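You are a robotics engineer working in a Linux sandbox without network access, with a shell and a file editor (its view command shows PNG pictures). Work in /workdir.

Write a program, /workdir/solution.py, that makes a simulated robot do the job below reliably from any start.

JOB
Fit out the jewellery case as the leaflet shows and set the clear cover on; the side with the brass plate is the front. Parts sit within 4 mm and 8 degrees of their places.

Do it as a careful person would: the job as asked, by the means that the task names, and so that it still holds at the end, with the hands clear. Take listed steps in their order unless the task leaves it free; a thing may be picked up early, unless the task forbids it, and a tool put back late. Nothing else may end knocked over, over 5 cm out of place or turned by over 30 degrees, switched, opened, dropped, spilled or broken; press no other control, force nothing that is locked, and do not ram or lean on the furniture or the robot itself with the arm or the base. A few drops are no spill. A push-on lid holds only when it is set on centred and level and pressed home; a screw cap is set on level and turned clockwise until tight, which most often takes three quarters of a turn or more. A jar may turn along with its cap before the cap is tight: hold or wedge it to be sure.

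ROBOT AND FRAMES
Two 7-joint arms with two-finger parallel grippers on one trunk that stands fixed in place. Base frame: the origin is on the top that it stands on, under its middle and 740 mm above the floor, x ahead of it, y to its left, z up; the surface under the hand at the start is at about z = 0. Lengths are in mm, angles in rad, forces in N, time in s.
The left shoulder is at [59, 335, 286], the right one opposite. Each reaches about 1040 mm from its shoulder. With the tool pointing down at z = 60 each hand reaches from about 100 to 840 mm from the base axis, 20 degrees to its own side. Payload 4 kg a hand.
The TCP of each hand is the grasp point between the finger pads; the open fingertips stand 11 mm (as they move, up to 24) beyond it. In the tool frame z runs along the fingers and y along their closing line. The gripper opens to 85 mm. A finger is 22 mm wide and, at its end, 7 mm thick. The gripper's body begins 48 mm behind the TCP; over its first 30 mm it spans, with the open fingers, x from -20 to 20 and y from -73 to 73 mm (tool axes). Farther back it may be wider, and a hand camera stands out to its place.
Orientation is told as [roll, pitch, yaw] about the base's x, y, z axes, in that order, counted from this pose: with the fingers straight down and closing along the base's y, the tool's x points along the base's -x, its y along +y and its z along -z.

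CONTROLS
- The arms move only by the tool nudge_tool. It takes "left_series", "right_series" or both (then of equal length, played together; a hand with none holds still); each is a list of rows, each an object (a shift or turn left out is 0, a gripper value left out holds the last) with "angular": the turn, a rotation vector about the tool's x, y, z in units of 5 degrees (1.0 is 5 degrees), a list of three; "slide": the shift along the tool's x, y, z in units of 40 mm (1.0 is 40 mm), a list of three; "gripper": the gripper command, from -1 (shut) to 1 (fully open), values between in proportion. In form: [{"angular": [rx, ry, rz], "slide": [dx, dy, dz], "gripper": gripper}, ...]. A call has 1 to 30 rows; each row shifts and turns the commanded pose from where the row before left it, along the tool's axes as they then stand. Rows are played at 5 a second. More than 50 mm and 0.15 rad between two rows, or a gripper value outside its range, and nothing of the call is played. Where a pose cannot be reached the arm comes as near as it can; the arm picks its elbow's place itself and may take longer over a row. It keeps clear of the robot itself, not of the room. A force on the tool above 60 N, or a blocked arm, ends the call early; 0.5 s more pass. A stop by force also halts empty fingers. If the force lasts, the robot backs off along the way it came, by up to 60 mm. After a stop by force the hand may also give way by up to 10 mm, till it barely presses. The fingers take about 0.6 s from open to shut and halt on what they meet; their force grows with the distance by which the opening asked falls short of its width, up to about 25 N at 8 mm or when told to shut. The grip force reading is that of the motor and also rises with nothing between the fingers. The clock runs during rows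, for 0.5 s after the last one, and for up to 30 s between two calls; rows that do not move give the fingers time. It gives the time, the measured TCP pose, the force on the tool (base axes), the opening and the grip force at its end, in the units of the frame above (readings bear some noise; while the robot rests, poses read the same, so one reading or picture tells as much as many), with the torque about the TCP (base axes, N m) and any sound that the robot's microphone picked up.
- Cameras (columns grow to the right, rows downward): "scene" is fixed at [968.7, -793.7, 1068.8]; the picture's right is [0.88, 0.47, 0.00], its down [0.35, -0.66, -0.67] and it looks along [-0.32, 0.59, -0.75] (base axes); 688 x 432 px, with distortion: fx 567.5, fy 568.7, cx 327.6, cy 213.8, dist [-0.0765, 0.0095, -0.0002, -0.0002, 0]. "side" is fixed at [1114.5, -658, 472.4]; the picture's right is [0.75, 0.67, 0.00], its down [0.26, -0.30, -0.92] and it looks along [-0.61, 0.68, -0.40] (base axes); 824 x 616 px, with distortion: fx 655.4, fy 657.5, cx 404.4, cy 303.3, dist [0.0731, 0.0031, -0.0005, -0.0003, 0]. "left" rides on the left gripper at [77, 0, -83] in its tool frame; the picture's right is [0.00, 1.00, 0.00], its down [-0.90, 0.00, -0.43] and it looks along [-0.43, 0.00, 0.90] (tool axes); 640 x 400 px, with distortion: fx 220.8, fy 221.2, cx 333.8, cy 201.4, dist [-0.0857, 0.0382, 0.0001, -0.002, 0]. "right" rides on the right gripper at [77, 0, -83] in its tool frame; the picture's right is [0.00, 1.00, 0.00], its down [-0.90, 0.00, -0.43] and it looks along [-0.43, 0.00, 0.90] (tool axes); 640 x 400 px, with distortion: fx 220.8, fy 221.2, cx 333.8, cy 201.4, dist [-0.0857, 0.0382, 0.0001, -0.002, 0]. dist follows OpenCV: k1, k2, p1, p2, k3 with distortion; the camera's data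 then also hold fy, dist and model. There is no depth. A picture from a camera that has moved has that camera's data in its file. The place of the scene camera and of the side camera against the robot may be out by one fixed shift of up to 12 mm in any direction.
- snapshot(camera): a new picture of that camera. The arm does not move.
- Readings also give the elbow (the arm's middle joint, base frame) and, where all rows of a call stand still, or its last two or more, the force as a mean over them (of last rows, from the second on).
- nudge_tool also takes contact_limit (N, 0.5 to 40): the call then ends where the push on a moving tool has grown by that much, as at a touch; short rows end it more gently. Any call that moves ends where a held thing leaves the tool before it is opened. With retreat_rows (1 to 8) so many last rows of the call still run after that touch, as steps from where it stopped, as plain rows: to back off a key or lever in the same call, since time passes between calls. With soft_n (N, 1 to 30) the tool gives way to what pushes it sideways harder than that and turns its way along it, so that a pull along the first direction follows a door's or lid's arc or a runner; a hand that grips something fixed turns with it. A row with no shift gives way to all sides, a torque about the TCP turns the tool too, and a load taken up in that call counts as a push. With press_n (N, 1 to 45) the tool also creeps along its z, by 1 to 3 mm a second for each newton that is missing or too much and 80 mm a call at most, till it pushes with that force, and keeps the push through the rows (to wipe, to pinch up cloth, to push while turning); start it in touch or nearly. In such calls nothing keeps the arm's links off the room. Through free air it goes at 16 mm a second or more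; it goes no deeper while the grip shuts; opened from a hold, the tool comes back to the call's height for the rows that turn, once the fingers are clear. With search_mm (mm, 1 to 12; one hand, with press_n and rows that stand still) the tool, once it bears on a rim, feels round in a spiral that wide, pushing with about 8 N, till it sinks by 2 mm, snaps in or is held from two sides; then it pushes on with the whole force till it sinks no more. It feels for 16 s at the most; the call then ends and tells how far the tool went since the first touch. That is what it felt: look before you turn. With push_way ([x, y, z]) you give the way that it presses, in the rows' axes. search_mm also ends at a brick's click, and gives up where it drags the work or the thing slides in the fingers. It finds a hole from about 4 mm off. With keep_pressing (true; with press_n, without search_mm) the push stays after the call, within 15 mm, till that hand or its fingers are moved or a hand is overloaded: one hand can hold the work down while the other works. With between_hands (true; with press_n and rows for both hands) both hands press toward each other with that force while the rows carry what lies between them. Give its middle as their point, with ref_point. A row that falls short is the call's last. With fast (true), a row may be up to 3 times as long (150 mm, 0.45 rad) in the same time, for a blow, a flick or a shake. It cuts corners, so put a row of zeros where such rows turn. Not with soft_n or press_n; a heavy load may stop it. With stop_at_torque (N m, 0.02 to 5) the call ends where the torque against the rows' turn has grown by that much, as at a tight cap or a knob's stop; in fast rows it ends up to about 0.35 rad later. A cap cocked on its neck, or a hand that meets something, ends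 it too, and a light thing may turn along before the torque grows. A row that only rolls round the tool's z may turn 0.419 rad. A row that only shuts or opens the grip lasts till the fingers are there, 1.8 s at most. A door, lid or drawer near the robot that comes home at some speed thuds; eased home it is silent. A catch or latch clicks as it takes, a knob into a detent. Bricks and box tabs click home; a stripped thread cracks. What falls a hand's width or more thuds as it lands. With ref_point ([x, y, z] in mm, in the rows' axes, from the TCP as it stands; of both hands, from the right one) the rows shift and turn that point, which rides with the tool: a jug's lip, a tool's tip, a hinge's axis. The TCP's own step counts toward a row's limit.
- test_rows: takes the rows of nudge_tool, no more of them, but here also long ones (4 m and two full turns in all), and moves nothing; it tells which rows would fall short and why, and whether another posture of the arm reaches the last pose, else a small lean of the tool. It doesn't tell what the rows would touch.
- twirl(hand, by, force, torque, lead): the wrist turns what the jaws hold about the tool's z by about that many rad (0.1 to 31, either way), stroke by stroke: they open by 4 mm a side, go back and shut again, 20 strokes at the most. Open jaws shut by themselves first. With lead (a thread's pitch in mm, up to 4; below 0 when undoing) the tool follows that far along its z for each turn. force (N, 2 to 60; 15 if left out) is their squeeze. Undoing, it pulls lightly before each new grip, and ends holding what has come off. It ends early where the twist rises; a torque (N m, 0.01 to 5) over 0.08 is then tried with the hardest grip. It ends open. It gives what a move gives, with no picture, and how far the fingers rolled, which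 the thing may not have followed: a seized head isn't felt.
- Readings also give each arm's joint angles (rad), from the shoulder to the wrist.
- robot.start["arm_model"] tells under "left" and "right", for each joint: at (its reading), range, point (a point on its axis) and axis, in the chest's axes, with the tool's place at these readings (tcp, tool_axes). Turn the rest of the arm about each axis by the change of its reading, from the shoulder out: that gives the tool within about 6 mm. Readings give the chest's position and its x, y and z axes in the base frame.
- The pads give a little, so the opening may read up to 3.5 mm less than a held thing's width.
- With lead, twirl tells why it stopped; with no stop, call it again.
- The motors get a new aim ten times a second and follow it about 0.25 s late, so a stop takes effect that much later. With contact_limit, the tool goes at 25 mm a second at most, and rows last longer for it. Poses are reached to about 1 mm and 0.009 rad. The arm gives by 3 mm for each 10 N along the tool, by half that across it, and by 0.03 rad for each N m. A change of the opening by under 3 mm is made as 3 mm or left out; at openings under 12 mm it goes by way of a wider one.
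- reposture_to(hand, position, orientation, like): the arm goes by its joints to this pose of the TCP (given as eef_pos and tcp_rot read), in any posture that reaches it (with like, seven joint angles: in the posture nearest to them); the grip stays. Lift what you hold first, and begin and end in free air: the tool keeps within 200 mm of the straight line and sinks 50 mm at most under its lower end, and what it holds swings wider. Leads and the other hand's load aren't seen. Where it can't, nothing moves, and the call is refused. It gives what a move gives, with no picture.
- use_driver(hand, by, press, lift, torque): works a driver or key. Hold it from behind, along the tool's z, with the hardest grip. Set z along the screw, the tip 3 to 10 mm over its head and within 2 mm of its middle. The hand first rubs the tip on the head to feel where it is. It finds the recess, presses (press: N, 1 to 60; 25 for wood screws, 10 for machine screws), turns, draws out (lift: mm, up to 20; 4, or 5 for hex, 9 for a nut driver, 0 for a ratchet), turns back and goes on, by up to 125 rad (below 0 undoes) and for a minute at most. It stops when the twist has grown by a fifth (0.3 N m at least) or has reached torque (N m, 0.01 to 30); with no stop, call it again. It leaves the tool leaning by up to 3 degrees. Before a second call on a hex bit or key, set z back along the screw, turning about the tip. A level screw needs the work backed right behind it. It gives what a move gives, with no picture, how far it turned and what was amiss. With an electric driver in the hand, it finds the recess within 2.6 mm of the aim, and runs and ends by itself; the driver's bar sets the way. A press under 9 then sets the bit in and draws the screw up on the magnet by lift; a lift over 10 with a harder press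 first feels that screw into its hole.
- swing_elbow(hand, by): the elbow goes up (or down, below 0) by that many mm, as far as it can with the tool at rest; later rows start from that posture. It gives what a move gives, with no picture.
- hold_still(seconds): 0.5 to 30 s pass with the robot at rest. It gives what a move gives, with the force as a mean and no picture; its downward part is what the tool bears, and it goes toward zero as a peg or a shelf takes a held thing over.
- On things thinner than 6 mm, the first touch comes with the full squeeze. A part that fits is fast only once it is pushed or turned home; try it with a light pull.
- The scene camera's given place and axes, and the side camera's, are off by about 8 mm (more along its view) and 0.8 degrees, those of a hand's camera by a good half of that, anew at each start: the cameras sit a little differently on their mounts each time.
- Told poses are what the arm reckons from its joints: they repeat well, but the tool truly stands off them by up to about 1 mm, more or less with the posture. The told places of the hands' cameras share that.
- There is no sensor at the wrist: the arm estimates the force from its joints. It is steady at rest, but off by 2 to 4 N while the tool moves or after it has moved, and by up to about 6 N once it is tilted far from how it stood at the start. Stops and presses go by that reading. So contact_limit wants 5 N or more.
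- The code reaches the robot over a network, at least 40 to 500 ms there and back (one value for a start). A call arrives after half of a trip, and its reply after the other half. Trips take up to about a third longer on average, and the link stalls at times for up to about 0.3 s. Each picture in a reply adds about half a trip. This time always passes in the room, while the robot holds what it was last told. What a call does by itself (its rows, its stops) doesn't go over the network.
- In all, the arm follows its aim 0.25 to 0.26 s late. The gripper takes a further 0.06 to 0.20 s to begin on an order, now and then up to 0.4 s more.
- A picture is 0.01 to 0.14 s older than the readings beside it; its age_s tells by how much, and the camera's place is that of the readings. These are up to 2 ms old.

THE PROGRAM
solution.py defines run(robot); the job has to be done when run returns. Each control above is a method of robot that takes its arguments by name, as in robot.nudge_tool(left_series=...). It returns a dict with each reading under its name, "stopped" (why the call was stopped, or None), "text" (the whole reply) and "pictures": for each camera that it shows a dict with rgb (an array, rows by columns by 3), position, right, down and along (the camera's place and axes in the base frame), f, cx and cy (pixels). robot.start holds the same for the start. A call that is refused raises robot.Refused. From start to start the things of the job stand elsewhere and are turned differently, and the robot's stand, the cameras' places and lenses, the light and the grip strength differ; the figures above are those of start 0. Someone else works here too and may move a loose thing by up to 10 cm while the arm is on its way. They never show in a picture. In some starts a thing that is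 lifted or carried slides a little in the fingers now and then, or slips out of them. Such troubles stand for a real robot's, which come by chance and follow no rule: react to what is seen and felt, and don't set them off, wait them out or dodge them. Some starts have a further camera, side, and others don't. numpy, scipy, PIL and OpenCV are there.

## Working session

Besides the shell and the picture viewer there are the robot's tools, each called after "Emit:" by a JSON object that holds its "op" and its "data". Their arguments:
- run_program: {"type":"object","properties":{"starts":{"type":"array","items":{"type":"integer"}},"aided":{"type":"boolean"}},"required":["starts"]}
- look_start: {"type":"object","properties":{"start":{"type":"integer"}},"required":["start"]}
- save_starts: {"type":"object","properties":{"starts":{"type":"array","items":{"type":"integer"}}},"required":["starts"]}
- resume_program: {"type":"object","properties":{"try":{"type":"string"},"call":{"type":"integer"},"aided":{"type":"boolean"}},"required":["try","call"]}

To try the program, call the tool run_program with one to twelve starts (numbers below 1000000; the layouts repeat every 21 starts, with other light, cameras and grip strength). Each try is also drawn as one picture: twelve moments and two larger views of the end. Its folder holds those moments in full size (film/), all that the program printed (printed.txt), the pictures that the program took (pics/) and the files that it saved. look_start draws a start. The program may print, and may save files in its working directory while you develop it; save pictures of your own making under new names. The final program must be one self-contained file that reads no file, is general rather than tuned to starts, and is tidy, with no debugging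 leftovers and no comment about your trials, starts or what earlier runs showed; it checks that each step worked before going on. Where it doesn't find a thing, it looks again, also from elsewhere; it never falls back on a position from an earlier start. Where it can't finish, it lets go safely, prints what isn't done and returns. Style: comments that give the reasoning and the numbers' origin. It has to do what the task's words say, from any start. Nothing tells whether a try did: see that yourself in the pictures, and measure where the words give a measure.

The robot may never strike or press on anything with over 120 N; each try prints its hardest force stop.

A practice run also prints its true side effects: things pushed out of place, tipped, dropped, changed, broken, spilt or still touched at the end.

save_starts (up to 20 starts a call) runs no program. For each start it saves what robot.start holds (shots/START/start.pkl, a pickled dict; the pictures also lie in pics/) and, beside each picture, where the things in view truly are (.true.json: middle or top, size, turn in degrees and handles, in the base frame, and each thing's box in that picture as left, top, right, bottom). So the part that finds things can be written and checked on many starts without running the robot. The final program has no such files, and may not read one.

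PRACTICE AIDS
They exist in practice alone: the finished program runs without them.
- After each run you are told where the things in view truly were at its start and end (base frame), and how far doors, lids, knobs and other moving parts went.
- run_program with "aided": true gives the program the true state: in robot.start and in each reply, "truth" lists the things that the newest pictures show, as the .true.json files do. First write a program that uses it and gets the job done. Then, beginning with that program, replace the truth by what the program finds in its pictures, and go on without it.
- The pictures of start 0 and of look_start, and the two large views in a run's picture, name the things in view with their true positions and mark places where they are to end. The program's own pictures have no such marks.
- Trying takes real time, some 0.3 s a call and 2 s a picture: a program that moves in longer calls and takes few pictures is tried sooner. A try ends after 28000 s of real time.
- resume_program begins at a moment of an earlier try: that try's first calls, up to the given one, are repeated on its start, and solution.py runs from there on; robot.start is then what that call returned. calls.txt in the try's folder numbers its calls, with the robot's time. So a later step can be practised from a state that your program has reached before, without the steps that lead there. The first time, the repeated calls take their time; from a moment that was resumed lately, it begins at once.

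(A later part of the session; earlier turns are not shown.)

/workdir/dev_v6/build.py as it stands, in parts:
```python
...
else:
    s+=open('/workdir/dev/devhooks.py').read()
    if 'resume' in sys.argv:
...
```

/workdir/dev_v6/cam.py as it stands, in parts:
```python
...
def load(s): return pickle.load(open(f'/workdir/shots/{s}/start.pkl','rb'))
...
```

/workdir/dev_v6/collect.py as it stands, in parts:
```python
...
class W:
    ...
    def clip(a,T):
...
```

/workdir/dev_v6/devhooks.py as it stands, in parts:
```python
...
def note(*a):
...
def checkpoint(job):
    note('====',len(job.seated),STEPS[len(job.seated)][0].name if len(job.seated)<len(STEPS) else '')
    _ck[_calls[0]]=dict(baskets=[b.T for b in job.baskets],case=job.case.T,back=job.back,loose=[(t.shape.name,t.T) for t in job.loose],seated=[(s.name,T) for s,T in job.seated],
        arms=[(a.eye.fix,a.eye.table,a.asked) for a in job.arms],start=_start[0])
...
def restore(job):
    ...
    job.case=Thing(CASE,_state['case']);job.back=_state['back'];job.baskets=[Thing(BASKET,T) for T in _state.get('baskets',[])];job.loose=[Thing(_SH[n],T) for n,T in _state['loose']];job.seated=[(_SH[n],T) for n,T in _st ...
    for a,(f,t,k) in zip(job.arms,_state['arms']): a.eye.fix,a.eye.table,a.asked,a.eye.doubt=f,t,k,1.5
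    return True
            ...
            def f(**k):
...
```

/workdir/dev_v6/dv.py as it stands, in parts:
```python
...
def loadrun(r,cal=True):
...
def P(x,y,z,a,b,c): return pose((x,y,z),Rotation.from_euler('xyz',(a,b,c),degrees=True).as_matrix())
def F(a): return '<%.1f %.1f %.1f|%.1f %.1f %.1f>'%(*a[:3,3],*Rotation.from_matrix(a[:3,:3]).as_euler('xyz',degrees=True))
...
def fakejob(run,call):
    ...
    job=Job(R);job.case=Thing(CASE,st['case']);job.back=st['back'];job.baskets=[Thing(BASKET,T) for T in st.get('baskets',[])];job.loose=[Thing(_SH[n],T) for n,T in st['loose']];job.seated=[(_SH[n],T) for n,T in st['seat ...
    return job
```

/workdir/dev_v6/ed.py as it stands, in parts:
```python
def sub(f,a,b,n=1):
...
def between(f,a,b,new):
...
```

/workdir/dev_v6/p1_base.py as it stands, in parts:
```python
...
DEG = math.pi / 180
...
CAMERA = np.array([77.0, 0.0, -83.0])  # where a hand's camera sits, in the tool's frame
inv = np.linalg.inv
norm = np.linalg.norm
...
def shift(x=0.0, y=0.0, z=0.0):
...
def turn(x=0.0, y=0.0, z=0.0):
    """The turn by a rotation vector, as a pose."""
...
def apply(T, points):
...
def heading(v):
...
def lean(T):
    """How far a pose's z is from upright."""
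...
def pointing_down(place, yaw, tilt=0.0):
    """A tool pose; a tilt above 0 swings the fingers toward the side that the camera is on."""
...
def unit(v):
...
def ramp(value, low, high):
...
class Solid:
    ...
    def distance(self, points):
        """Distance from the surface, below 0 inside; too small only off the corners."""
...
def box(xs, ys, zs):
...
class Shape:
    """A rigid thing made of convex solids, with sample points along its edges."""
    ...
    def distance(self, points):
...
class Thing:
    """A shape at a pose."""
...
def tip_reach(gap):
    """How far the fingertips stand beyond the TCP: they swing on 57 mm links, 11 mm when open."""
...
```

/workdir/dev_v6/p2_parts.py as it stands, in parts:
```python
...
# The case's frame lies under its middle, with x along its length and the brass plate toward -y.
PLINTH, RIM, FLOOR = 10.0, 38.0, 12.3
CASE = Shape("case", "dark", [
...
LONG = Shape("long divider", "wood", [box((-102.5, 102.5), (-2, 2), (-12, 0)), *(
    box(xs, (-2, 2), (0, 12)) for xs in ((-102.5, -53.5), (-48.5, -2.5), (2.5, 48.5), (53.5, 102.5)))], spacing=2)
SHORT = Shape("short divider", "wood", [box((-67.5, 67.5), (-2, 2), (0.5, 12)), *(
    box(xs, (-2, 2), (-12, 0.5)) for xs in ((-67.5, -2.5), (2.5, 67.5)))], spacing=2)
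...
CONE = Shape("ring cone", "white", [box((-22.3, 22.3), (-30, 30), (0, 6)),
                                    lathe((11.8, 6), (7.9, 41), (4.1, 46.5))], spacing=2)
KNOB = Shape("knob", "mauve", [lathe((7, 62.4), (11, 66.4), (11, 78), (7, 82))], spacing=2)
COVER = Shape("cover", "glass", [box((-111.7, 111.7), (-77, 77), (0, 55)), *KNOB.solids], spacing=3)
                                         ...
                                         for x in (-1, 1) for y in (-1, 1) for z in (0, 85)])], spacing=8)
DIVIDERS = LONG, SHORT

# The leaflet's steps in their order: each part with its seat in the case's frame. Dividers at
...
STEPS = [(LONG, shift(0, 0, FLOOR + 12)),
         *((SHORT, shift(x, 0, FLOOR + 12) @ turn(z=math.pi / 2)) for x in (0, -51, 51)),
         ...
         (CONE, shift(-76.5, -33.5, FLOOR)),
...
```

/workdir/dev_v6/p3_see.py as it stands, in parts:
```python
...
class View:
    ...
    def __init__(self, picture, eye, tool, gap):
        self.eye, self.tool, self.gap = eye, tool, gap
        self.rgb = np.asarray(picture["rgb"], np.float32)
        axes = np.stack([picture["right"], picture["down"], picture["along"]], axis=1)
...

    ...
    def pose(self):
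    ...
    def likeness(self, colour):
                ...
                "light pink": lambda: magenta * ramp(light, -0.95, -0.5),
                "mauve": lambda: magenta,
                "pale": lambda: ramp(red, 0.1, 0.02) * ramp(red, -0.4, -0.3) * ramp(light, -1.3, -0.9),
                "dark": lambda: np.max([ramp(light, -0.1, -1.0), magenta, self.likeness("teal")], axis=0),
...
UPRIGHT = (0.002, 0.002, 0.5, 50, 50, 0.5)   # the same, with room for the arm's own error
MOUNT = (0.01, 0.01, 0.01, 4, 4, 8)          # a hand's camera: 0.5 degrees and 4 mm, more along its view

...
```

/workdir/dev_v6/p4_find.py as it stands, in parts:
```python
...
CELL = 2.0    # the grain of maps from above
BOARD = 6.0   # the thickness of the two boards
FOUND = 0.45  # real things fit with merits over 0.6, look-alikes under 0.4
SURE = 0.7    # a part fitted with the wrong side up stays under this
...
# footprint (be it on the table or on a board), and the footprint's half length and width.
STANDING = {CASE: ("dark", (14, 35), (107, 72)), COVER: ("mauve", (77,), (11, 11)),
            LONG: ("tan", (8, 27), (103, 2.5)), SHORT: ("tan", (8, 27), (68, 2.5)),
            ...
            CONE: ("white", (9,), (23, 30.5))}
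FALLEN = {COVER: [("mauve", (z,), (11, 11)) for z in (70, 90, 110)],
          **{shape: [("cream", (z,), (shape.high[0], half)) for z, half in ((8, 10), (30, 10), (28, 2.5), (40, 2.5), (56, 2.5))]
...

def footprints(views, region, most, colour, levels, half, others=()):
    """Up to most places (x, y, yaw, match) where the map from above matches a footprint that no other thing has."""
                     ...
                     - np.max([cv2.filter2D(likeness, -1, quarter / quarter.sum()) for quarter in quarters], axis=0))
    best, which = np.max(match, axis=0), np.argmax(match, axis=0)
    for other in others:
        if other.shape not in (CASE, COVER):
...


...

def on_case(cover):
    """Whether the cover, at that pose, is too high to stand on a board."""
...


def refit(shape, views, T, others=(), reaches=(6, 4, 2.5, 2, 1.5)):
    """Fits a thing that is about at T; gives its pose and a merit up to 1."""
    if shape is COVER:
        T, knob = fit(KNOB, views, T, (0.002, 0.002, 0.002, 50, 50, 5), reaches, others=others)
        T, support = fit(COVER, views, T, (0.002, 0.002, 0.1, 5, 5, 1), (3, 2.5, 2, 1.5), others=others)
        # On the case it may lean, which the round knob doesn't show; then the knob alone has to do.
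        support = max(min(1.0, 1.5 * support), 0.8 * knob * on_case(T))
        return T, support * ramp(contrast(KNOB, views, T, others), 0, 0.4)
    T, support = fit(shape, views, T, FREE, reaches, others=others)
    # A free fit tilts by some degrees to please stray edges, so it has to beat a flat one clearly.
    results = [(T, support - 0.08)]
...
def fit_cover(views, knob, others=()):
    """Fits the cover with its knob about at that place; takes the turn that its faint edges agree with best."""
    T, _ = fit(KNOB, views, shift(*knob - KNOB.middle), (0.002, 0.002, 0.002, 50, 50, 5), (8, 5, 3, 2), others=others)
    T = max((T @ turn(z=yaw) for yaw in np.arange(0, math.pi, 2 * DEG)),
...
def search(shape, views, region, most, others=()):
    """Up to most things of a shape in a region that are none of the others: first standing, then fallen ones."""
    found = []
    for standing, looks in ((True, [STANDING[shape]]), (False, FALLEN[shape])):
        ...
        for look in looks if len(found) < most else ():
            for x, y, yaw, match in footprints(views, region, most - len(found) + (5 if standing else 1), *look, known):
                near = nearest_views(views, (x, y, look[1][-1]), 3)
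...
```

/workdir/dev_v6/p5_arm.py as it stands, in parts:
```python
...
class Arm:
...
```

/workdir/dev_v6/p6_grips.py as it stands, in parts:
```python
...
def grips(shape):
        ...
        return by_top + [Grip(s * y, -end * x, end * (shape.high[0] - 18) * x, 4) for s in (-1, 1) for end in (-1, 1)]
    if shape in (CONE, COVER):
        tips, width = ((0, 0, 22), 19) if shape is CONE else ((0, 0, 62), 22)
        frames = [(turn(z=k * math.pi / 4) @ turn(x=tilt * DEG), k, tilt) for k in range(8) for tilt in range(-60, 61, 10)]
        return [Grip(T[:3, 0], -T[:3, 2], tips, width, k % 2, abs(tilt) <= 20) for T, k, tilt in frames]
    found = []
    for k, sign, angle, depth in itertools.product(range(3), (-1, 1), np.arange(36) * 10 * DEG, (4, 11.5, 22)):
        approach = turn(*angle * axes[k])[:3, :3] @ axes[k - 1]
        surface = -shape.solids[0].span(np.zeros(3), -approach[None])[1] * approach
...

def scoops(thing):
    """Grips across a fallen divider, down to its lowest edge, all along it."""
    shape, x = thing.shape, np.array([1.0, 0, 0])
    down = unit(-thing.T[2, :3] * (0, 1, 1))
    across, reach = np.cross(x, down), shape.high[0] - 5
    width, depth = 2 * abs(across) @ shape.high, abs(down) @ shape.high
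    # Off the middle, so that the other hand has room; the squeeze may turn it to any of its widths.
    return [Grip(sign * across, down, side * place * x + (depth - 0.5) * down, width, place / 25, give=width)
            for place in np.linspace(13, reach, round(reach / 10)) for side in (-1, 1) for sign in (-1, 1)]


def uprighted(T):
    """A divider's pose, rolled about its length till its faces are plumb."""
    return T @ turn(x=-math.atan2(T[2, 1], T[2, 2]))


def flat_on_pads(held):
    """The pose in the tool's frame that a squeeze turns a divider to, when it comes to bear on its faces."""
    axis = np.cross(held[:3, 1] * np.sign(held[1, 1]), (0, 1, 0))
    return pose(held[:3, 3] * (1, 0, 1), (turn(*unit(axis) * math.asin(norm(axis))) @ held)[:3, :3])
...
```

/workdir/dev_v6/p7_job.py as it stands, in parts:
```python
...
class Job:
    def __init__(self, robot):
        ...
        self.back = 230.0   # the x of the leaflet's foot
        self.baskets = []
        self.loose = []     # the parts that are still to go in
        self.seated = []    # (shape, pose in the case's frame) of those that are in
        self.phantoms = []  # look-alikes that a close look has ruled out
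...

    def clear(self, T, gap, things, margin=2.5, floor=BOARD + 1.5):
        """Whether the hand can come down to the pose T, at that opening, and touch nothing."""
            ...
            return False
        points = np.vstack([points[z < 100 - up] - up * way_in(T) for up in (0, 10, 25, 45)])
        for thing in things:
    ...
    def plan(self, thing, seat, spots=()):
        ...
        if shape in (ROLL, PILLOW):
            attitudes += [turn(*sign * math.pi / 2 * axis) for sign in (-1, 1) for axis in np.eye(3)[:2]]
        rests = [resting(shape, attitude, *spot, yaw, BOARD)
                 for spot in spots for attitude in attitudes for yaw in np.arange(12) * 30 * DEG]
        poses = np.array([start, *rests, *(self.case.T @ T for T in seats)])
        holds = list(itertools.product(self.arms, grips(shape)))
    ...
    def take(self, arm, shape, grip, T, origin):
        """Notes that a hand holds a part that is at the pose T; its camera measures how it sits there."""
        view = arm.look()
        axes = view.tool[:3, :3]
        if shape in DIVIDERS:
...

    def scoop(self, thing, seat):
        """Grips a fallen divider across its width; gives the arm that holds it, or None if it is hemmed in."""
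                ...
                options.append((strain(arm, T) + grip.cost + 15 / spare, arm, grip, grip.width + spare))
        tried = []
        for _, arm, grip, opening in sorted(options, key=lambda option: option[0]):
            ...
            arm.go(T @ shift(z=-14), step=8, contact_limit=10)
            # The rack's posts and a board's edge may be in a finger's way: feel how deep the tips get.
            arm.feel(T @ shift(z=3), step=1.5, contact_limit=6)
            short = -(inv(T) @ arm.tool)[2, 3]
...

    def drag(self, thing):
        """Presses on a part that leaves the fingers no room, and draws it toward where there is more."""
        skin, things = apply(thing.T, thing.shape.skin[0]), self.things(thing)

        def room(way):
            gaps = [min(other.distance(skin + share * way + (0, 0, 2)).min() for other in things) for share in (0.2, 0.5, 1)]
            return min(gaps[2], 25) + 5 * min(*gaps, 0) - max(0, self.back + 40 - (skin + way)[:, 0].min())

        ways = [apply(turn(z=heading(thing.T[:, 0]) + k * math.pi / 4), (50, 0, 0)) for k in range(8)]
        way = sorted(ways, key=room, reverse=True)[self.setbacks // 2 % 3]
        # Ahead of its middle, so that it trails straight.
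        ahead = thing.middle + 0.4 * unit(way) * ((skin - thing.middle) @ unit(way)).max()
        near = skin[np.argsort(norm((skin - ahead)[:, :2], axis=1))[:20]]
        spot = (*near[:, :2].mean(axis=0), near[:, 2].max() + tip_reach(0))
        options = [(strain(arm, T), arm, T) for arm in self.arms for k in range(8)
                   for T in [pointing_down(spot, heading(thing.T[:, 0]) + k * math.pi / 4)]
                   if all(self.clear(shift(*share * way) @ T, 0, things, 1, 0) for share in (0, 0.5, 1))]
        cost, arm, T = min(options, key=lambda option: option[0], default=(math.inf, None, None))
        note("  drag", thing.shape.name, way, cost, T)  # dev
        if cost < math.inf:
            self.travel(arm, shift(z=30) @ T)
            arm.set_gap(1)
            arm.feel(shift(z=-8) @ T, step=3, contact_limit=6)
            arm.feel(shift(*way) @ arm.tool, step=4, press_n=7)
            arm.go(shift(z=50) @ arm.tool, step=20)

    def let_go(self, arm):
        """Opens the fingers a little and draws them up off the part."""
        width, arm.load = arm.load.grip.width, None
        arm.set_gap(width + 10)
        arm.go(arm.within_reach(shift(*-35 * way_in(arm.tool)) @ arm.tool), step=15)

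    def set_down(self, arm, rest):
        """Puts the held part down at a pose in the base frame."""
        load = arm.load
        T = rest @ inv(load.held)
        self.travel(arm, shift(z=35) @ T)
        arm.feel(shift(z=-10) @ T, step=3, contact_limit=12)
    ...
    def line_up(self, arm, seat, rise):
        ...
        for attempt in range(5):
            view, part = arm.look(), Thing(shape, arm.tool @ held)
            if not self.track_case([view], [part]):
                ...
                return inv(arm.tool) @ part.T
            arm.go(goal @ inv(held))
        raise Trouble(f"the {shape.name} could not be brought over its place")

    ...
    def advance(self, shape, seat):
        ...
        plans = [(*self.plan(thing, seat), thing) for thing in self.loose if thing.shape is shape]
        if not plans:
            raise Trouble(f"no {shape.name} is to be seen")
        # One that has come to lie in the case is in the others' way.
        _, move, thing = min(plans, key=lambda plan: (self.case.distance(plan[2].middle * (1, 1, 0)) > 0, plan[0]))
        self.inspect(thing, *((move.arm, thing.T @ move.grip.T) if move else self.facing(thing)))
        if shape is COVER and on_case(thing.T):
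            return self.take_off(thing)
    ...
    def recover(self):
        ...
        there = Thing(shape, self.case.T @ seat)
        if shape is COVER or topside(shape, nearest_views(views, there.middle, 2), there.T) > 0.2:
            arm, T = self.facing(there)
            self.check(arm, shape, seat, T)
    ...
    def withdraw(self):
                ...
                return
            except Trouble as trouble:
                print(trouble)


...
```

View /workdir/v/a63.png

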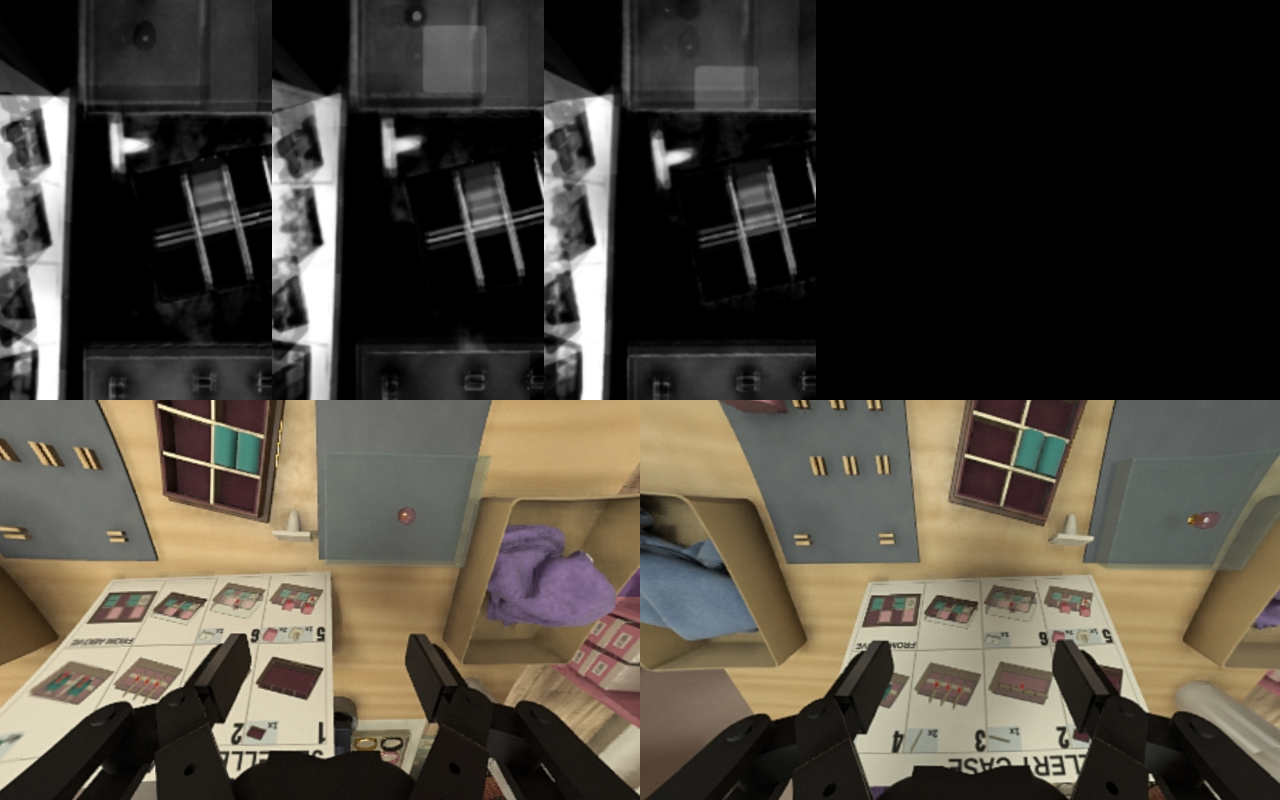

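```bash
cd /workdir/dev; cat ed.py; cat > e1.py <<'E'
from ed import *
sub('p2_parts.py','''DIVIDERS = LONG, SHORT
''','''PLATE = Shape("board", "board", [box((-150, 150), (-125, 125), (0, BOARD))], spacing=5)
POSTS = [*((-105, y, 9, 12) for y in (-75, 75)), *((x, y, 12, 9) for x in (5, 85) for y in (-85, -35, 15))]
RACK = Shape("rack", "board", PLATE.solids + [box((x - dx, x + dx), (y - dy, y + dy), (BOARD, 15))
                                              for x, y, dx, dy in POSTS], spacing=50)
DIVIDERS = LONG, SHORT
''')
sub('p2_parts.py','PLINTH, RIM, FLOOR = 10.0, 38.0, 12.3','BOARD, PLINTH, RIM, FLOOR = 6.0, 10.0, 38.0, 12.3')
sub('p2_parts.py','KNOB = Shape("knob", "mauve"','KNOB = Shape("knob", "red"')
sub('p4_find.py','BOARD = 6.0   # the thickness of the two boards\n','')
sub('p3_see.py','''                "mauve": lambda: magenta,
''','''                "red": lambda: ramp(red, -0.5, 0.5),  # the glass knob reddens whatever is behind it
''')
sub('p3_see.py','''        self.eye, self.tool, self.gap = eye, tool, gap
''','''        # The tool's reading strays by up to 1 mm against the camera's, so a held part is tied to the latter.
        self.eye, self.gap, self.tool = eye, gap, pose(picture["position"], tool[:3, :3]) @ shift(*-CAMERA)
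''')
sub('p4_find.py','COVER: ("mauve", (77,), (11, 11))','COVER: ("red", (78,), (8, 8))')
sub('p4_find.py','[("mauve", (z,), (11, 11)) for z in (70, 90, 110)]','[("red", (z,), (8, 8)) for z in range(70, 131, 10)]')
sub('p4_find.py','''def footprints(''','''def find_boards(views, region):
    """The two boards that the kit is laid out on; the rack is the one whose posts hide some of it."""
    x, y, board = map_from_above(views, "board", (BOARD,), region)
    match, poses = cv2.blur(board, tuple(int(size / CELL) for size in 2 * PLATE.high[:2]), borderType=cv2.BORDER_CONSTANT), []
    for _ in range(2):
        T = shift(x.flat[match.argmax()], y.flat[match.argmax()])
        poses.append(fit(PLATE, views, T, FLAT, (20, 14, 10, 6, 4, 2.5, 2))[0])
        match[abs(y - T[1, 3]) < 2 * PLATE.high[1]] = 0
    posts = np.array(POSTS)[:, :3] * (1, 1, 0)
    rack, other = min(((one @ turn(z=yaw), other) for one, other in (poses, poses[::-1]) for yaw in (0, math.pi)),
                      key=lambda pair: View.read(board, (apply(pair[0], posts)[:, :2] - region[::2]) / CELL).sum())
    return [Thing(RACK, rack), Thing(PLATE, other)]


def footprints(''')
sub('p4_find.py','''    best, which = np.max(match, axis=0), np.argmax(match, axis=0)
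''','''    best, which = np.max(match, axis=0) * (x > region[0] + 20), np.argmax(match, axis=0)  # clear of the leaflet
''')
E
python3 e1.py; cat > t65.py <<'E'
from dv import *
def surveys(V): return [k for k,v in enumerate(V) if v.tool[2,3]>295 and v.hand=='right' and abs(v.tool[0,3]-430)<10 and -110<v.tool[1,3]<30 and k+8<=len(V)]
if __name__=='__main__':
  for r in ('025_start28','025_start67','025_start76','025_start69','025_start83'):
    V,eyes,_=loadrun(r);d=pickle.load(open(f'/workdir/runs/{r}/data.pkl','rb'))['pics']
    S=surveys(V);back=leaflet_edge(V[:8]);reg=(back,800,-560,700)
    for k in [S[0]]+S[-6:-3]:
        vs=V[k:k+8];t=[t for p in d[k:k+8] for t in p['truth'] if t['name']=='case cover'][-1];c=np.array(t['centre'])
        print(r,k,c,t['tilt'],[F(b.T) for b in find_boards(vs,reg)])
        L=sorted([(m,x,y,look[1][0]) for look in FALLEN[COVER] for x,y,_,m in footprints(vs,reg,3,*look)],reverse=True)[:7]
        print('    ',' '.join('%s%.2f@%d(%d,%d)'%('*' if math.hypot(x-c[0],y-c[1])<16 else '',m,z,x,y) for m,x,y,z in L))
E
python3 t65.py
```

```text
def sub(f,a,b,n=1):
    f='/workdir/dev/'+f;s=open(f).read();assert s.count(a)>=1,(f,a[:80]);open(f,'w').write(s.replace(a,b) if n==0 else s.replace(a,b,n))
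def between(f,a,b,new):
    "replace from the start of a up to (not including) b"
    f='/workdir/dev/'+f;s=open(f).read();i=s.index(a);j=s.index(b,i+1) if b else len(s);open(f,'w').write(s[:i]+new+s[j:])
025_start28 0 [482. -85.  47.] 0 ['<551.5 464.6 -0.0|-0.0 -0.0 -0.2>', '<550.0 -85.1 0.0|0.0 0.0 0.0>']
     *0.35@70(480,-84) *0.31@80(482,-84) *0.25@90(484,-84) 0.25@70(756,-174) 0.24@80(754,-174) 0.21@70(756,-204) 0.19@80(754,-206)
025_start28 202 [567. 104.  74.] 12 ['<552.0 463.7 -0.0|-0.0 -0.0 -0.3>', '<550.4 -85.1 0.0|0.0 0.0 0.1>']
     *0.32@100(566,100) *0.31@90(566,100) *0.29@110(566,98) *0.20@120(568,96) *0.20@80(566,100) 0.17@120(578,222) 0.17@70(640,380)
025_start28 216 [567. 104.  74.] 12 ['<552.0 463.7 -0.0|-0.0 -0.0 -0.4>', '<550.3 -85.1 0.0|0.0 -0.0 0.0>']
     *0.33@100(566,98) *0.31@90(566,100) *0.28@110(566,100) *0.19@120(566,100) *0.17@80(566,100) 0.17@70(640,432) 0.17@70(640,390)
025_start28 227 [567. 104.  74.] 12 ['<551.8 464.0 -0.0|-0.0 0.0 -0.4>', '<550.2 -84.8 0.0|-0.0 -0.0 0.0>']
     *0.34@100(566,100) *0.31@110(566,100) *0.29@90(564,100) 0.23@120(568,-560) 0.22@120(420,-560) 0.21@120(440,-560) 0.17@70(640,400)
025_start67 0 [ 382. -285.   47.] 0 ['<450.3 265.3 -0.0|-0.0 -0.0 0.0>', '<450.9 -285.2 -0.0|0.0 -0.0 -0.0>']
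     *0.28@80(384,-284) *0.27@70(382,-284) *0.24@90(388,-284) *0.19@100(394,-284) 0.16@130(284,-120) 0.16@120(402,-288) *0.16@110(396,-288)
025_start67 181 [461. -77.  73.] 11 ['<449.1 264.9 -0.0|-0.0 -0.0 -0.3>', '<450.9 -284.7 -0.0|0.0 -0.0 -0.0>']
     *0.37@100(456,-82) *0.33@90(456,-80) *0.31@110(460,-78) *0.26@80(454,-82) *0.18@120(460,-80) *0.17@70(452,-82) 0.16@100(288,154)
025_start67 192 [461. -77.  73.] 11 ['<449.0 265.1 -0.0|-0.0 -0.0 -0.2>', '<450.6 -284.8 -0.0|0.0 -0.0 -0.0>']
     *0.37@90(456,-80) *0.35@100(458,-80) *0.28@110(460,-76) *0.28@80(454,-82) *0.21@120(462,-74) *0.17@70(450,-84) 0.17@130(284,-120)
025_start67 203 [461. -77.  73.] 11 ['<449.2 265.0 -0.0|-0.0 -0.0 -0.2>', '<451.0 -285.1 -0.0|0.0 -0.0 0.0>']
     *0.36@100(458,-82) *0.35@90(456,-80) *0.30@110(460,-82) *0.25@80(454,-80) 0.17@100(288,172) *0.17@120(462,-82) 0.16@130(284,-162)
025_start76 0 [482. -85.  47.] 0 ['<550.2 464.8 -0.0|-0.0 -0.0 -0.1>', '<550.0 -86.2 -0.0|0.0 -0.0 0.0>']
     *0.34@70(482,-86) *0.31@80(484,-86) *0.25@90(486,-86) 0.16@110(572,516) 0.16@100(574,518) 0.16@120(604,506) 0.15@130(604,506)
025_start76 206 [528. 130.  73.] 12 ['<549.2 464.8 -0.0|-0.0 -0.0 -0.1>', '<549.9 -85.9 -0.0|-0.0 -0.0 0.0>']
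     *0.25@100(520,122) *0.23@110(522,122) 0.23@110(594,266) *0.21@90(520,124) 0.18@70(638,382) 0.18@120(598,266) *0.18@120(524,126)
025_start76 220 [528. 130.  73.] 12 ['<549.6 464.9 -0.0|-0.0 -0.0 -0.1>', '<550.1 -86.0 -0.0|0.0 -0.0 -0.1>']
     *0.25@100(522,122) *0.23@110(522,124) 0.21@110(594,278) *0.21@90(522,124) 0.19@120(600,280) 0.18@70(638,432) 0.18@70(638,392)
025_start76 231 [528. 130.  73.] 12 ['<549.6 464.9 -0.0|0.0 -0.0 -0.1>', '<550.1 -86.1 -0.0|0.0 -0.0 0.0>']
     *0.23@100(520,124) *0.21@110(522,124) *0.21@90(518,124) 0.20@120(434,-560) 0.19@120(406,-560) 0.19@120(602,-560) 0.18@70(638,400)
025_start69 0 [ 432. -335.   47.] 0 ['<500.9 216.3 -0.0|-0.0 -0.0 -0.0>', '<501.2 -333.9 -0.0|0.0 -0.0 0.0>']
     *0.31@70(432,-336) *0.30@80(434,-334) *0.26@90(438,-332) *0.20@100(440,-330) *0.16@110(442,-332) *0.15@130(446,-330) *0.15@120(444,-332)
025_start69 253 [ 435. -173.   67.] 16 ['<500.9 216.2 -0.0|-0.0 -0.0 -0.1>', '<501.5 -334.2 -0.0|0.0 -0.0 0.0>']
     *0.28@90(430,-176) *0.25@100(432,-174) *0.22@80(428,-176) *0.19@110(436,-172) 0.14@110(338,122) 0.14@130(576,8) 0.14@100(496,-90)
025_start69 264 [ 435. -173.   67.] 16 ['<500.6 216.2 -0.0|-0.0 -0.0 -0.0>', '<501.6 -334.1 -0.0|0.0 -0.0 0.0>']
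     *0.28@90(430,-176) *0.25@100(430,-176) *0.22@80(428,-174) *0.18@110(432,-172) 0.15@130(574,24) 0.14@130(540,20) 0.14@130(608,148)
025_start69 284 [ 511. -363.   47.] 0 ['<500.7 216.1 -0.0|-0.0 -0.0 -0.1>', '<501.6 -334.0 -0.0|0.0 -0.0 0.0>']
     *0.32@70(512,-364) *0.31@80(514,-362) *0.28@90(516,-358) *0.22@100(518,-354) 0.17@120(532,-96) *0.16@110(516,-352) 0.15@130(610,166)
025_start83 0 [ 391. -275.   47.] 0 ['<451.2 265.2 -0.0|-0.0 -0.0 -0.1>', '<459.8 -276.7 0.0|0.0 0.0 -1.1>']
     *0.30@70(390,-274) *0.30@80(392,-274) *0.24@90(396,-274) *0.18@100(402,-276) 0.17@100(292,162) 0.16@120(408,-280) 0.16@130(292,-120)
025_start83 80 [ 391. -275.   47.] 0 ['<461.9 280.5 -0.0|-0.0 0.0 2.8>', '<459.4 -276.8 0.0|0.0 0.0 -1.2>']
     *0.32@70(390,-276) *0.31@80(392,-274) *0.24@90(394,-274) 0.19@100(526,-4) 0.18@100(292,154) 0.17@110(528,-2) 0.16@100(494,-6)
025_start83 91 [ 391. -275.   47.] 0 ['<473.1 289.0 -0.0|0.0 0.0 7.6>', '<459.4 -277.3 0.0|0.0 0.0 -1.3>']
     *0.29@80(392,-274) *0.29@70(390,-276) *0.24@90(396,-276) *0.18@100(398,-276) 0.17@100(292,162) 0.16@100(526,8) 0.15@130(538,-72)
025_start83 102 [ 391. -275.   47.] 0 ['<482.4 294.9 -0.0|-0.0 -0.0 11.8>', '<459.1 -277.6 0.0|0.0 -0.0 -1.2>']
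     *0.31@80(392,-274) *0.30@70(390,-276) *0.26@90(396,-274) *0.22@100(400,-272) *0.19@110(404,-272) 0.18@100(294,170) 0.17@120(408,-272)
```

```bash
cd /workdir/dev; cat > t66.py <<'E'
from t65 import *
def ev(near,p):
    T,k=fit(KNOB,near,shift(*p-KNOB.middle),(0.002,0.002,0.002,50,50,15),(8,5,3,2,1.5));return apply(T,KNOB.middle),k,contrast(KNOB,near,T)
for r in ('025_start28','025_start67','025_start76','025_start69')+tuple(RUNS[:10]):
    V,eyes,tr=loadrun(r);d=pickle.load(open(f'/workdir/runs/{r}/data.pkl','rb'))['pics']
    S=surveys(V) or [0];back=leaflet_edge(V[:8]);reg=(back,800,-560,700)
    for k in [0]+S[-6:-4]*(r[1]=='2'):
        vs=V[k:k+8];t=[t for p in d[k:k+8] for t in p.get('truth') or tr if t['name']=='case cover'][-1];c=np.array(t['centre'])
        L=[(m,x,y,z) for z in (78,95,115) for x,y,_,m in footprints(vs,reg,3,'red',(z,),(8,8))]
        R=[(m,*ev(nearest_views(vs,(x,y,z),3),np.array([x,y,z]))) for m,x,y,z in L if nearest_views(vs,(x,y,z),3)]
        print(r,k,' '.join('*%.2f z%.0f k%.2f c%.2f'%(m,p[2],kk,cc) for m,p,kk,cc in R if norm((p-c)[:2])<16),' | false:',' '.join('%.2f k%.2f c%.2f'%(m,kk,cc) for m,p,kk,cc in sorted([x for x in R if norm((x[1]-c)[:2])>=16],key=lambda x:-x[2]*x[3])[:3]))
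E
python3 t66.py
```

```text
025_start28 0 *0.32 z79 k0.90 c0.36 *0.21 z79 k0.90 c0.36  | false: 0.15 k0.61 c0.07 0.20 k0.50 c0.08 0.25 k0.54 c0.07
025_start28 202 *0.17 z103 k0.78 c0.33 *0.33 z104 k0.79 c0.33 *0.25 z104 k0.79 c0.33  | false: 0.16 k0.67 c0.12 0.16 k0.54 c0.11 0.10 k0.52 c0.08
025_start28 216 *0.14 z104 k0.69 c0.28 *0.33 z104 k0.65 c0.28 *0.24 z104 k0.66 c0.28  | false: 0.16 k0.54 c0.13 0.16 k0.54 c0.13 0.14 k0.33 c0.09
025_start67 0 *0.28 z80 k0.81 c0.29 *0.22 z80 k0.82 c0.29 *0.17 z80 k0.82 c0.29  | false: 0.15 k0.50 c0.10 0.08 k0.43 c0.06 0.13 k0.34 c0.07
025_start67 181 *0.24 z105 k0.87 c0.37 *0.35 z105 k0.87 c0.37 *0.25 z105 k0.86 c0.37  | false: 0.16 k0.52 c0.10 0.14 k0.50 c0.08 0.09 k0.43 c0.09
025_start67 192 *0.25 z94 k0.62 c0.37 *0.37 z104 k0.70 c0.37 *0.25 z104 k0.72 c0.37  | false: 0.15 k0.50 c0.11 0.08 k0.48 c0.09 0.14 k0.50 c0.09
025_start76 0 *0.32 z79 k0.86 c0.34 *0.20 z79 k0.85 c0.34  | false: 0.12 k0.51 c0.09 0.13 k0.42 c0.09 0.15 k0.36 c0.09
025_start76 206 *0.24 z102 k0.79 c0.27 *0.21 z102 k0.79 c0.27  | false: 0.17 k0.54 c0.13 0.13 k0.40 c0.16 0.16 k0.50 c0.11
025_start76 220 *0.24 z103 k0.80 c0.27 *0.20 z103 k0.80 c0.27  | false: 0.17 k0.56 c0.11 0.18 k0.47 c0.10 0.10 k0.26 c0.13
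025_start69 0 *0.30 z79 k0.86 c0.32 *0.23 z79 k0.86 c0.32 *0.15 z79 k0.86 c0.32  | false: 0.12 k0.46 c0.11 0.11 k0.29 c0.09 0.10 k0.37 c0.06
025_start69 253 *0.20 z98 k0.81 c0.29 *0.27 z98 k0.82 c0.29 *0.15 z98 k0.81 c0.29  | false: 0.11 k0.56 c0.26 0.12 k0.47 c0.11 0.13 k0.48 c0.11
025_start69 264 *0.20 z98 k0.82 c0.29 *0.27 z98 k0.82 c0.29 *0.14 z98 k0.82 c0.29  | false: 0.12 k0.41 c0.11 0.12 k0.38 c0.11 0.11 k0.37 c0.11
009_start1 0 *0.30 z79 k0.89 c0.34 *0.18 z79 k0.89 c0.34  | false: 0.11 k0.64 c0.12 0.09 k0.52 c0.13 0.11 k0.50 c0.06
009_start10 0 *0.31 z78 k0.87 c0.33 *0.20 z78 k0.86 c0.33  | false: 0.11 k0.57 c0.09 0.12 k0.38 c0.12 0.12 k0.50 c0.08
009_start12 0 *0.32 z79 k0.85 c0.34 *0.20 z79 k0.85 c0.34  | false: 0.18 k0.57 c0.07 0.17 k0.45 c0.08 0.14 k0.47 c0.07
009_start13 0 *0.31 z79 k0.92 c0.34 *0.20 z79 k0.92 c0.34  | false: 0.12 k0.60 c0.08 0.13 k0.47 c0.09 0.12 k0.42 c0.10
009_start15 0 *0.31 z79 k0.88 c0.34 *0.20 z79 k0.87 c0.34  | false: 0.12 k0.54 c0.08 0.11 k0.52 c0.07 0.14 k0.33 c0.08
009_start18 0 *0.31 z81 k0.94 c0.31 *0.24 z81 k0.94 c0.31 *0.18 z81 k0.94 c0.31  | false: 0.12 k0.74 c0.31 0.16 k0.57 c0.12 0.08 k0.44 c0.11
009_start19 0 *0.25 z79 k0.90 c0.30 *0.16 z79 k0.90 c0.30  | false: 0.09 k0.42 c0.11 0.10 k0.36 c0.10 0.10 k0.44 c0.07
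009_start3 0 *0.32 z79 k0.89 c0.35 *0.21 z79 k0.89 c0.35  | false: 0.15 k0.54 c0.10 0.16 k0.44 c0.12 0.16 k0.51 c0.09
009_start6 0 *0.31 z78 k0.85 c0.33 *0.23 z78 k0.86 c0.33 *0.16 z78 k0.86 c0.33  | false: 0.12 k0.51 c0.11 0.11 k0.28 c0.10 0.11 k0.35 c0.07
009_start7 0 *0.32 z79 k0.88 c0.34 *0.20 z79 k0.88 c0.34  | false: 0.18 k0.61 c0.16 0.13 k0.58 c0.10 0.23 k0.44 c0.12
```

```bash
cd /workdir/dev; cat > e2.py <<'E'
from ed import *
sub('p4_find.py','[("red", (z,), (8, 8)) for z in range(70, 131, 10)]','[("red", (z,), (8, 8)) for z in (95, 115)]')
between('p4_find.py','''    if shape is COVER:
        T, knob = fit(KNOB''','    T, support = fit(shape, views, T, FREE, reaches','''    if shape is COVER:
        T, knob = fit(KNOB, views, T, ROUND, reaches, others=others)
        merit = knob * ramp(contrast(KNOB, views, T, others), 0.08, 0.26)  # look-alikes stay under 0.16
        if askew(T):  # it may lean, so the knob alone has to do
            return T, merit
        T, support = fit(COVER, views, T, (0.002, 0.002, 0.1, 5, 5, 1), (3, 2.5, 2, 1.5), others=others)
        return T, merit * min(1.0, 1.8 * support)
''')
between('p4_find.py','def on_case(','def refit(','''def askew(cover):
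    """Whether the cover, at that pose, is too high to stand on a board or on the plinth."""
    return cover[2, 3] > FLOOR + 5


''')
sub('p4_find.py','shift(*knob - KNOB.middle), (0.002, 0.002, 0.002, 50, 50, 5), (8, 5, 3, 2)','shift(*knob - KNOB.middle), ROUND, (8, 5, 3, 2)')
sub('p3_see.py','MOUNT = (','ROUND = (0.002, 0.002, 0.002, 50, 50, 15)    # a ball, whose turn doesn\'t show\nMOUNT = (')
sub('p4_find.py','most - len(found) + (5 if standing else 1)','most - len(found) + (5 if standing else 2)')
between('p6_grips.py','    if shape in (CONE, COVER):','    found = []','''    if shape in (CONE, COVER):
        # By the shaft or the knob; from the side, as a tipped cone needs it, the tips go past the axis.
        middle, width, most = (22 * z, 19, 90) if shape is CONE else (62 * z, 22, 60)
        frames = [(turn(z=k * math.pi / 4) @ turn(x=tilt * DEG), k, tilt) for k in range(8) for tilt in range(-most, most + 1, 10)]
        return [Grip(T[:3, 0], -T[:3, 2], middle - 4 * abs(T[2, 1]) * T[:3, 2], width, k % 2, abs(tilt) <= 20)
                for T, k, tilt in frames]
''')
between('p6_grips.py','def scoops(','def uprighted','''def scoops(thing):
    """Grips across a fallen divider, all along it but off its middle, so that the other hand has room.

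    The fingertips reach the middle of its lower edge, or only its upper half if it stands steeply.
    Leaning by 12 degrees, the hand has one finger on a board and the other on the table.
    """
    shape, x, found = thing.shape, np.array([1.0, 0, 0]), []
    places = np.linspace(13, shape.high[0] - 5, round(shape.high[0] / 10))
    for tilt in (0, -12, 12):
        down = apply(turn(x=tilt * DEG), unit(-thing.T[2, :3] * (0, 1, 1)))
        across, edge = np.cross(x, down), shape.high[2] * abs(down[2])
        width = 2 * abs(across) @ shape.high  # the squeeze may turn it to any narrower one
        for cost, depth in enumerate([edge + 1.5, edge, edge / 2, 0][:4 if edge > 7 else 2]):
            found += [Grip(sign * across, down, place * x + depth * down, width, 2 * cost + abs(place) / 25, give=width)
                      for place in (*places, *-places) for sign in (-1, 1)]
    return found


''')
sub('p7_job.py','''        self.baskets = []
        self.loose''','''        self.baskets, self.boards = [], []
        self.loose''')
between('p7_job.py','    def clear(','        points = np.vstack([points[z < 100','''    def clear(self, T, gap, things, margin=2.5, floor=1.5):
        """Whether the hand can come down to the pose T at that opening, margin off things and floor over the bench."""
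        points = apply(T, hand_points(round(gap)))
        x, _, z = points.T
        if (z < np.clip(1.9 * (self.back + 12 - x), floor, 280)).any():  # the leaflet rises at 62 degrees to 265 mm
            return False
        if any(board.distance(points[z < 20]).min(initial=math.inf) < floor for board in self.boards):
            return False
''')
sub('p7_job.py','''        self.loose = []
        for shape in sorted(counts''','''        self.boards, self.loose = find_boards(views, self.bench), []
        note("boards", [b.T for b in self.boards])  # dev
        for shape in sorted(counts''')
sub('p7_job.py','''for axis in np.eye(3)[:2]]
        rests''','''for axis in np.eye(3)[:2]]
        elif shape is CONE and lean(start) > 60 * DEG:  # let go 30 degrees short of upright, it falls on its foot
            attitudes += [pose(axes=start[:3, :3]), *(turn(*sign * 30 * DEG * axis) for sign in (-1, 1) for axis in np.eye(3)[:2])]
        rests''')
between('p7_job.py','    def scoop(','        tried = []','''    def has_room(self, T, width, spare, things):
        """Whether the fingers can open that much wider than a part and shut on it again, about touching the bench."""
        return all(self.clear(T, gap, things, 0.5, -1.2) for gap in (width + spare + 2, width))

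    def scoop(self, thing, seat):
        """Grips a fallen divider across its width; gives the arm that holds it, or None if it is hemmed in."""
        shape, things, options = thing.shape, self.things(thing), []
        for grip in scoops(thing):
            T = thing.T @ grip.T
            spare = next((spare for spare in (12, 8, 5) if self.has_room(T, grip.width, spare, things)), None)
            options += [(strain(arm, T) + grip.cost + 15 / spare, arm, grip, grip.width + spare)
                        for arm in self.arms if spare and strain(arm, T) < math.inf]
''')
sub('p7_job.py',"            # The rack's posts and a board's edge may be in a finger's way: feel how deep the tips get.\n","            # There are only 4 mm to catch it by, so the fingertips feel for the bench.\n")
between('p7_job.py','    def drag(','    def let_go(','''    def drag(self, thing):
        """Presses on a part that leaves the fingers no room, and draws it by a free way to where they have some."""
        shape, things = thing.shape, self.things(thing)
        skin, yaw = apply(thing.T, shape.skin[0]), heading(thing.T[:, 0])
        holds = [grip for grip in (scoops(thing) if shape in DIVIDERS else grips(shape))
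                 if grip.cost < 6 and min(strain(arm, thing.T @ grip.T) for arm in self.arms) < 9]
        holds = holds[::len(holds) // 40 + 1]

        def overlap(way):
            return -min(0, *(other.distance(skin + way + (0, 0, 2)).min() for other in things + self.boards))

        def merit(way):
            room = next((spare for spare in (22, 14, 7) for grip in holds
                         if self.has_room(shift(*way) @ thing.T @ grip.T, grip.width, spare, things)), 0)
            return room - norm(way) / 10 if room else norm(way) / 100

        ways = [apply(turn(z=yaw + k * math.pi / 8), (length, 0, 0)) for length in (13, 22, 35, 55) for k in range(16)]
        ways = [way for way in ways if (skin + way)[:, 0].min() > min(self.back + 40, skin[:, 0].min() - 1)
                and all(overlap(share * way) < overlap(0 * way) + 0.5 for share in (0.25, 0.5, 0.75, 1))]
        for way in sorted(ways, key=merit, reverse=True)[self.setbacks // 3:]:
            # Ahead of its middle, so that it trails straight.
            ahead = thing.middle + 0.4 * unit(way) * ((skin - thing.middle) @ unit(way)).max()
            near = skin[np.argsort(norm((skin - ahead)[:, :2], axis=1))[:20]]
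            spot = (*near[:, :2].mean(axis=0), near[:, 2].max() + tip_reach(0))
            options = [(strain(arm, T), arm, T) for arm in self.arms for k in range(8)
                       for T in [pointing_down(spot, yaw + k * math.pi / 4)]
                       if all(self.clear(shift(*share * way) @ T, 0, things, 1, 0) for share in (0, 0.5, 1))]
            cost, arm, T = min(options, key=lambda option: option[0], default=(math.inf, None, None))
            note("  drag", shape.name, len(ways), way, merit(way), cost, T)  # dev
            if cost < math.inf:
                self.travel(arm, shift(z=30) @ T)
                arm.set_gap(1)
                arm.feel(shift(z=-8) @ T, step=3, contact_limit=6)
                arm.feel(shift(*way) @ arm.tool, step=3, press_n=7)
                return arm.go(shift(z=50) @ arm.tool, step=20)

''')
sub('p7_job.py','view, part = arm.look(), Thing(shape, arm.tool @ held)','view = arm.look()\n            part = Thing(shape, view.tool @ held)')
sub('p7_job.py','''            arm.go(goal @ inv(held))
''','''            arm.go(goal @ inv(part.T) @ arm.tool)
''')
sub('p7_job.py','''        if not plans:
''','''        if not plans:
            self.phantoms = []
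''')
sub('p7_job.py','if shape is COVER and on_case(thing.T):','if shape is COVER and askew(thing.T):')
sub('p7_job.py','''        if shape is COVER or topside(shape, nearest_views(views, there.middle, 2), there.T) > 0.2:
''','''        near = nearest_views(views, there.middle, 2)
        if contrast(KNOB, near, there.T) > 0.08 if shape is COVER else topside(shape, near, there.T) > 0.2:
''')
sub('p7_job.py','''        except Trouble as trouble:
            note("TROUBLE", trouble)  # dev
''','''        except Exception as trouble:  # pictures that show too little can also upset a computation
            note("TROUBLE", trouble, "" if isinstance(trouble, Trouble) else traceback.format_exc())  # dev
''')
sub('devhooks.py',"_ck[_calls[0]]=dict(baskets","_ck[_calls[0]]=dict(boards=[b.T for b in job.boards],baskets")
sub('devhooks.py',"    for a,(f,t,k) in zip","    job.boards=[Thing(s,T) for s,T in zip((RACK,PLATE),_state.get('boards',[]))]\n    for a,(f,t,k) in zip")
sub('dv.py',"    return job","    job.boards=[Thing(s,T) for s,T in zip((RACK,PLATE),st.get('boards',[]))]\n    return job")
E
python3 e2.py; python3 build.py
```

```text
1841 lines
```

```bash
cd /workdir/dev; cat > t67.py <<'E'
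from t65 import *
import dv
class Done(Exception): pass
def fmt(a): return F(a) if isinstance(a,np.ndarray) and a.shape==(4,4) else ('[%s]'%' '.join(map(fmt,a)) if isinstance(a,(list,tuple)) else str(np.round(a,1)) if not isinstance(a,str) else a)
dv.note=lambda *a: print('   ',*map(fmt,a))
def stop(self,arm,T): print('    travel',arm.side,F(T));raise Done
Job.travel=stop
def mk(r,call,view,name,T):
    V,_,_=loadrun(r);S=surveys(V);k=max(s for s in S if s<view and V[s+7].tool[2,3]>295);job=fakejob(r,call);job.boards=find_boards(V[k:k+8],job.bench)
    th=min((t for t in job.loose if t.shape.name==name),key=lambda t:norm(t.middle-apply(T,t.shape.middle)));th.T=T;print(r,call,name,F(T));return job,th
def tryit(f,*a):
    t=time.time()
    try: print('    ->',f(*a))
    except Done: pass
    print('    %.1fs'%(time.time()-t))
if __name__=='__main__':
  for r,call,view,name,T in [('025_start72',128,30,'long divider',P(483.0,323.6,2.0,-90,0,2.1)),('025_start83',284,66,'short divider',P(499.6,138.9,8.0,120.7,.1,-.1)),
      ('025_start83',202,50,'short divider',P(508,83.4,50,180,0,2.9)),('025_start83',704,121,'short divider',P(556.7,173.6,5.5,107.2,.1,11.6)),('025_start64',129,30,'long divider',P(511.9,322,6.7,93,-1.9,23.7))]:
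    job,th=mk(r,call,view,name,T);seat=STEPS[len(job.seated)][1]
    tryit(job.scoop,th,seat);tryit(job.drag,th)
  for r,call,view,T,spots in [('025_start63',615,138,P(542.6,-196.5,35.1,121.3,.4,-3.4),[[540,-332],[374,270],[558,-300],[388,236],[522,-300],[532,344]]),
      ('025_start63',670,151,P(584.3,-202.7,29.4,179.6,-67.1,-124.9),[[542,-316],[376,270],[522,-346],[528,-282],[558,-352],[388,236]]),
      ('025_start64',752,173,P(440.2,79.8,23.9,-178.9,66.3,177.2),[[478,466],[626,-146],[626,-110],[626,-74],[626,-38],[506,532],[492,432]])]:
    job,th=mk(r,call,view,'ring cone',T);seat=STEPS[8][1]
    tryit(lambda: job.plan(th,seat,spots)[0]);tryit(job.drag,th)
E
python3 t67.py
```

```text
025_start72 128 long divider <483.0 323.6 2.0|-90.0 0.0 2.1>
    travel left <496.0 324.1 69.7|180.0 0.0 2.1>
    0.5s
      drag long divider 10 [  5.4 -11.8   0. ] 5.7 0.0 <487.3 315.5 28.3|180.0 0.0 2.1>
    travel left <487.3 315.5 58.3|180.0 0.0 2.1>
    0.4s
025_start83 284 short divider <499.6 138.9 8.0|120.7 0.1 -0.1>
    travel left <512.7 138.9 69.7|180.0 0.1 -0.1>
    0.7s
      drag short divider 22 [-35.    0.1   0. ] 18.5 0.0 <472.7 141.3 38.6|180.0 0.0 -45.1>
    travel left <472.7 141.3 68.6|180.0 0.0 -45.1>
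    0.9s
025_start83 202 short divider <508.0 83.4 50.0|180.0 0.0 2.9>
    travel right <546.3 73.6 105.1|-168.0 0.0 2.9>
    1.7s
      drag short divider 64 [13.   0.7  0. ] 20.7 0.0 <534.5 84.9 86.3|180.0 0.0 47.9>
    travel right <534.5 84.9 116.3|180.0 0.0 47.9>
    1.1s
025_start83 704 short divider <556.7 173.6 5.5|107.2 0.1 11.6>
    travel left <585.7 179.6 69.6|180.0 0.1 11.6>
    0.6s
      drag short divider 37 [12.7  2.6  0. ] 20.7 0.0 <583.4 178.5 33.9|180.0 0.0 -33.4>
    travel left <583.4 178.5 63.9|180.0 0.0 -33.4>
    0.6s
025_start64 129 long divider <511.9 322.0 6.7|93.0 -1.9 23.7>
    travel left <530.4 330.1 74.5|180.0 -1.9 23.7>
    0.7s
      drag long divider 7 [11.9  5.2  0. ] 20.7 0.1 <548.5 337.8 34.7|180.0 0.0 -21.3>
    travel left <548.5 337.8 64.7|180.0 0.0 -21.3>
    0.3s
025_start63 615 ring cone <542.6 -196.5 35.1|121.3 0.4 -3.4>
      plan 41.2 [[right <542.6 -196.5 35.1|121.3 0.4 -3.4> <540.7 -228.8 39.1|179.5 41.3 -93.8>] [right <532.0 342.5 21.0|30.0 0.0 180.0> <532.0 337.8 53.2|180.0 -50.0 90.0>] [left <532.0 342.5 21.0|30.0 0.0 180.0> <532.0 365.7 61.2|180.0 30.0 90.0>] [left <595.7 24.8 12.1|0.0 -0.0 3.7> <595.7 24.7 58.5|-180.0 0.0 -86.3>]]
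    -> 41.23285541042296
    0.1s
      drag ring cone 60 [13.  -0.8  0. ] 20.7 0.0 <549.3 -215.0 85.0|180.0 0.0 -3.4>
    travel right <549.3 -215.0 115.0|180.0 0.0 -3.4>
    0.9s
025_start63 670 ring cone <584.3 -202.7 29.4|179.6 -67.1 -124.9>
    -> inf
    0.1s
      drag ring cone 64 [12.7 -2.8  0. ] 20.7 0.0 <586.4 -220.2 73.8|180.0 0.0 10.1>
    travel right <586.4 -220.2 103.8|180.0 0.0 10.1>
    0.8s
025_start64 752 ring cone <440.2 79.8 23.9|-178.9 66.3 177.2>
    -> inf
    0.1s
      drag ring cone 26 [9.6 8.7 0. ] 20.7 0.0 <466.7 83.0 51.6|180.0 0.0 42.2>
    travel right <466.7 83.0 81.6|180.0 0.0 42.2>
    0.7s
```

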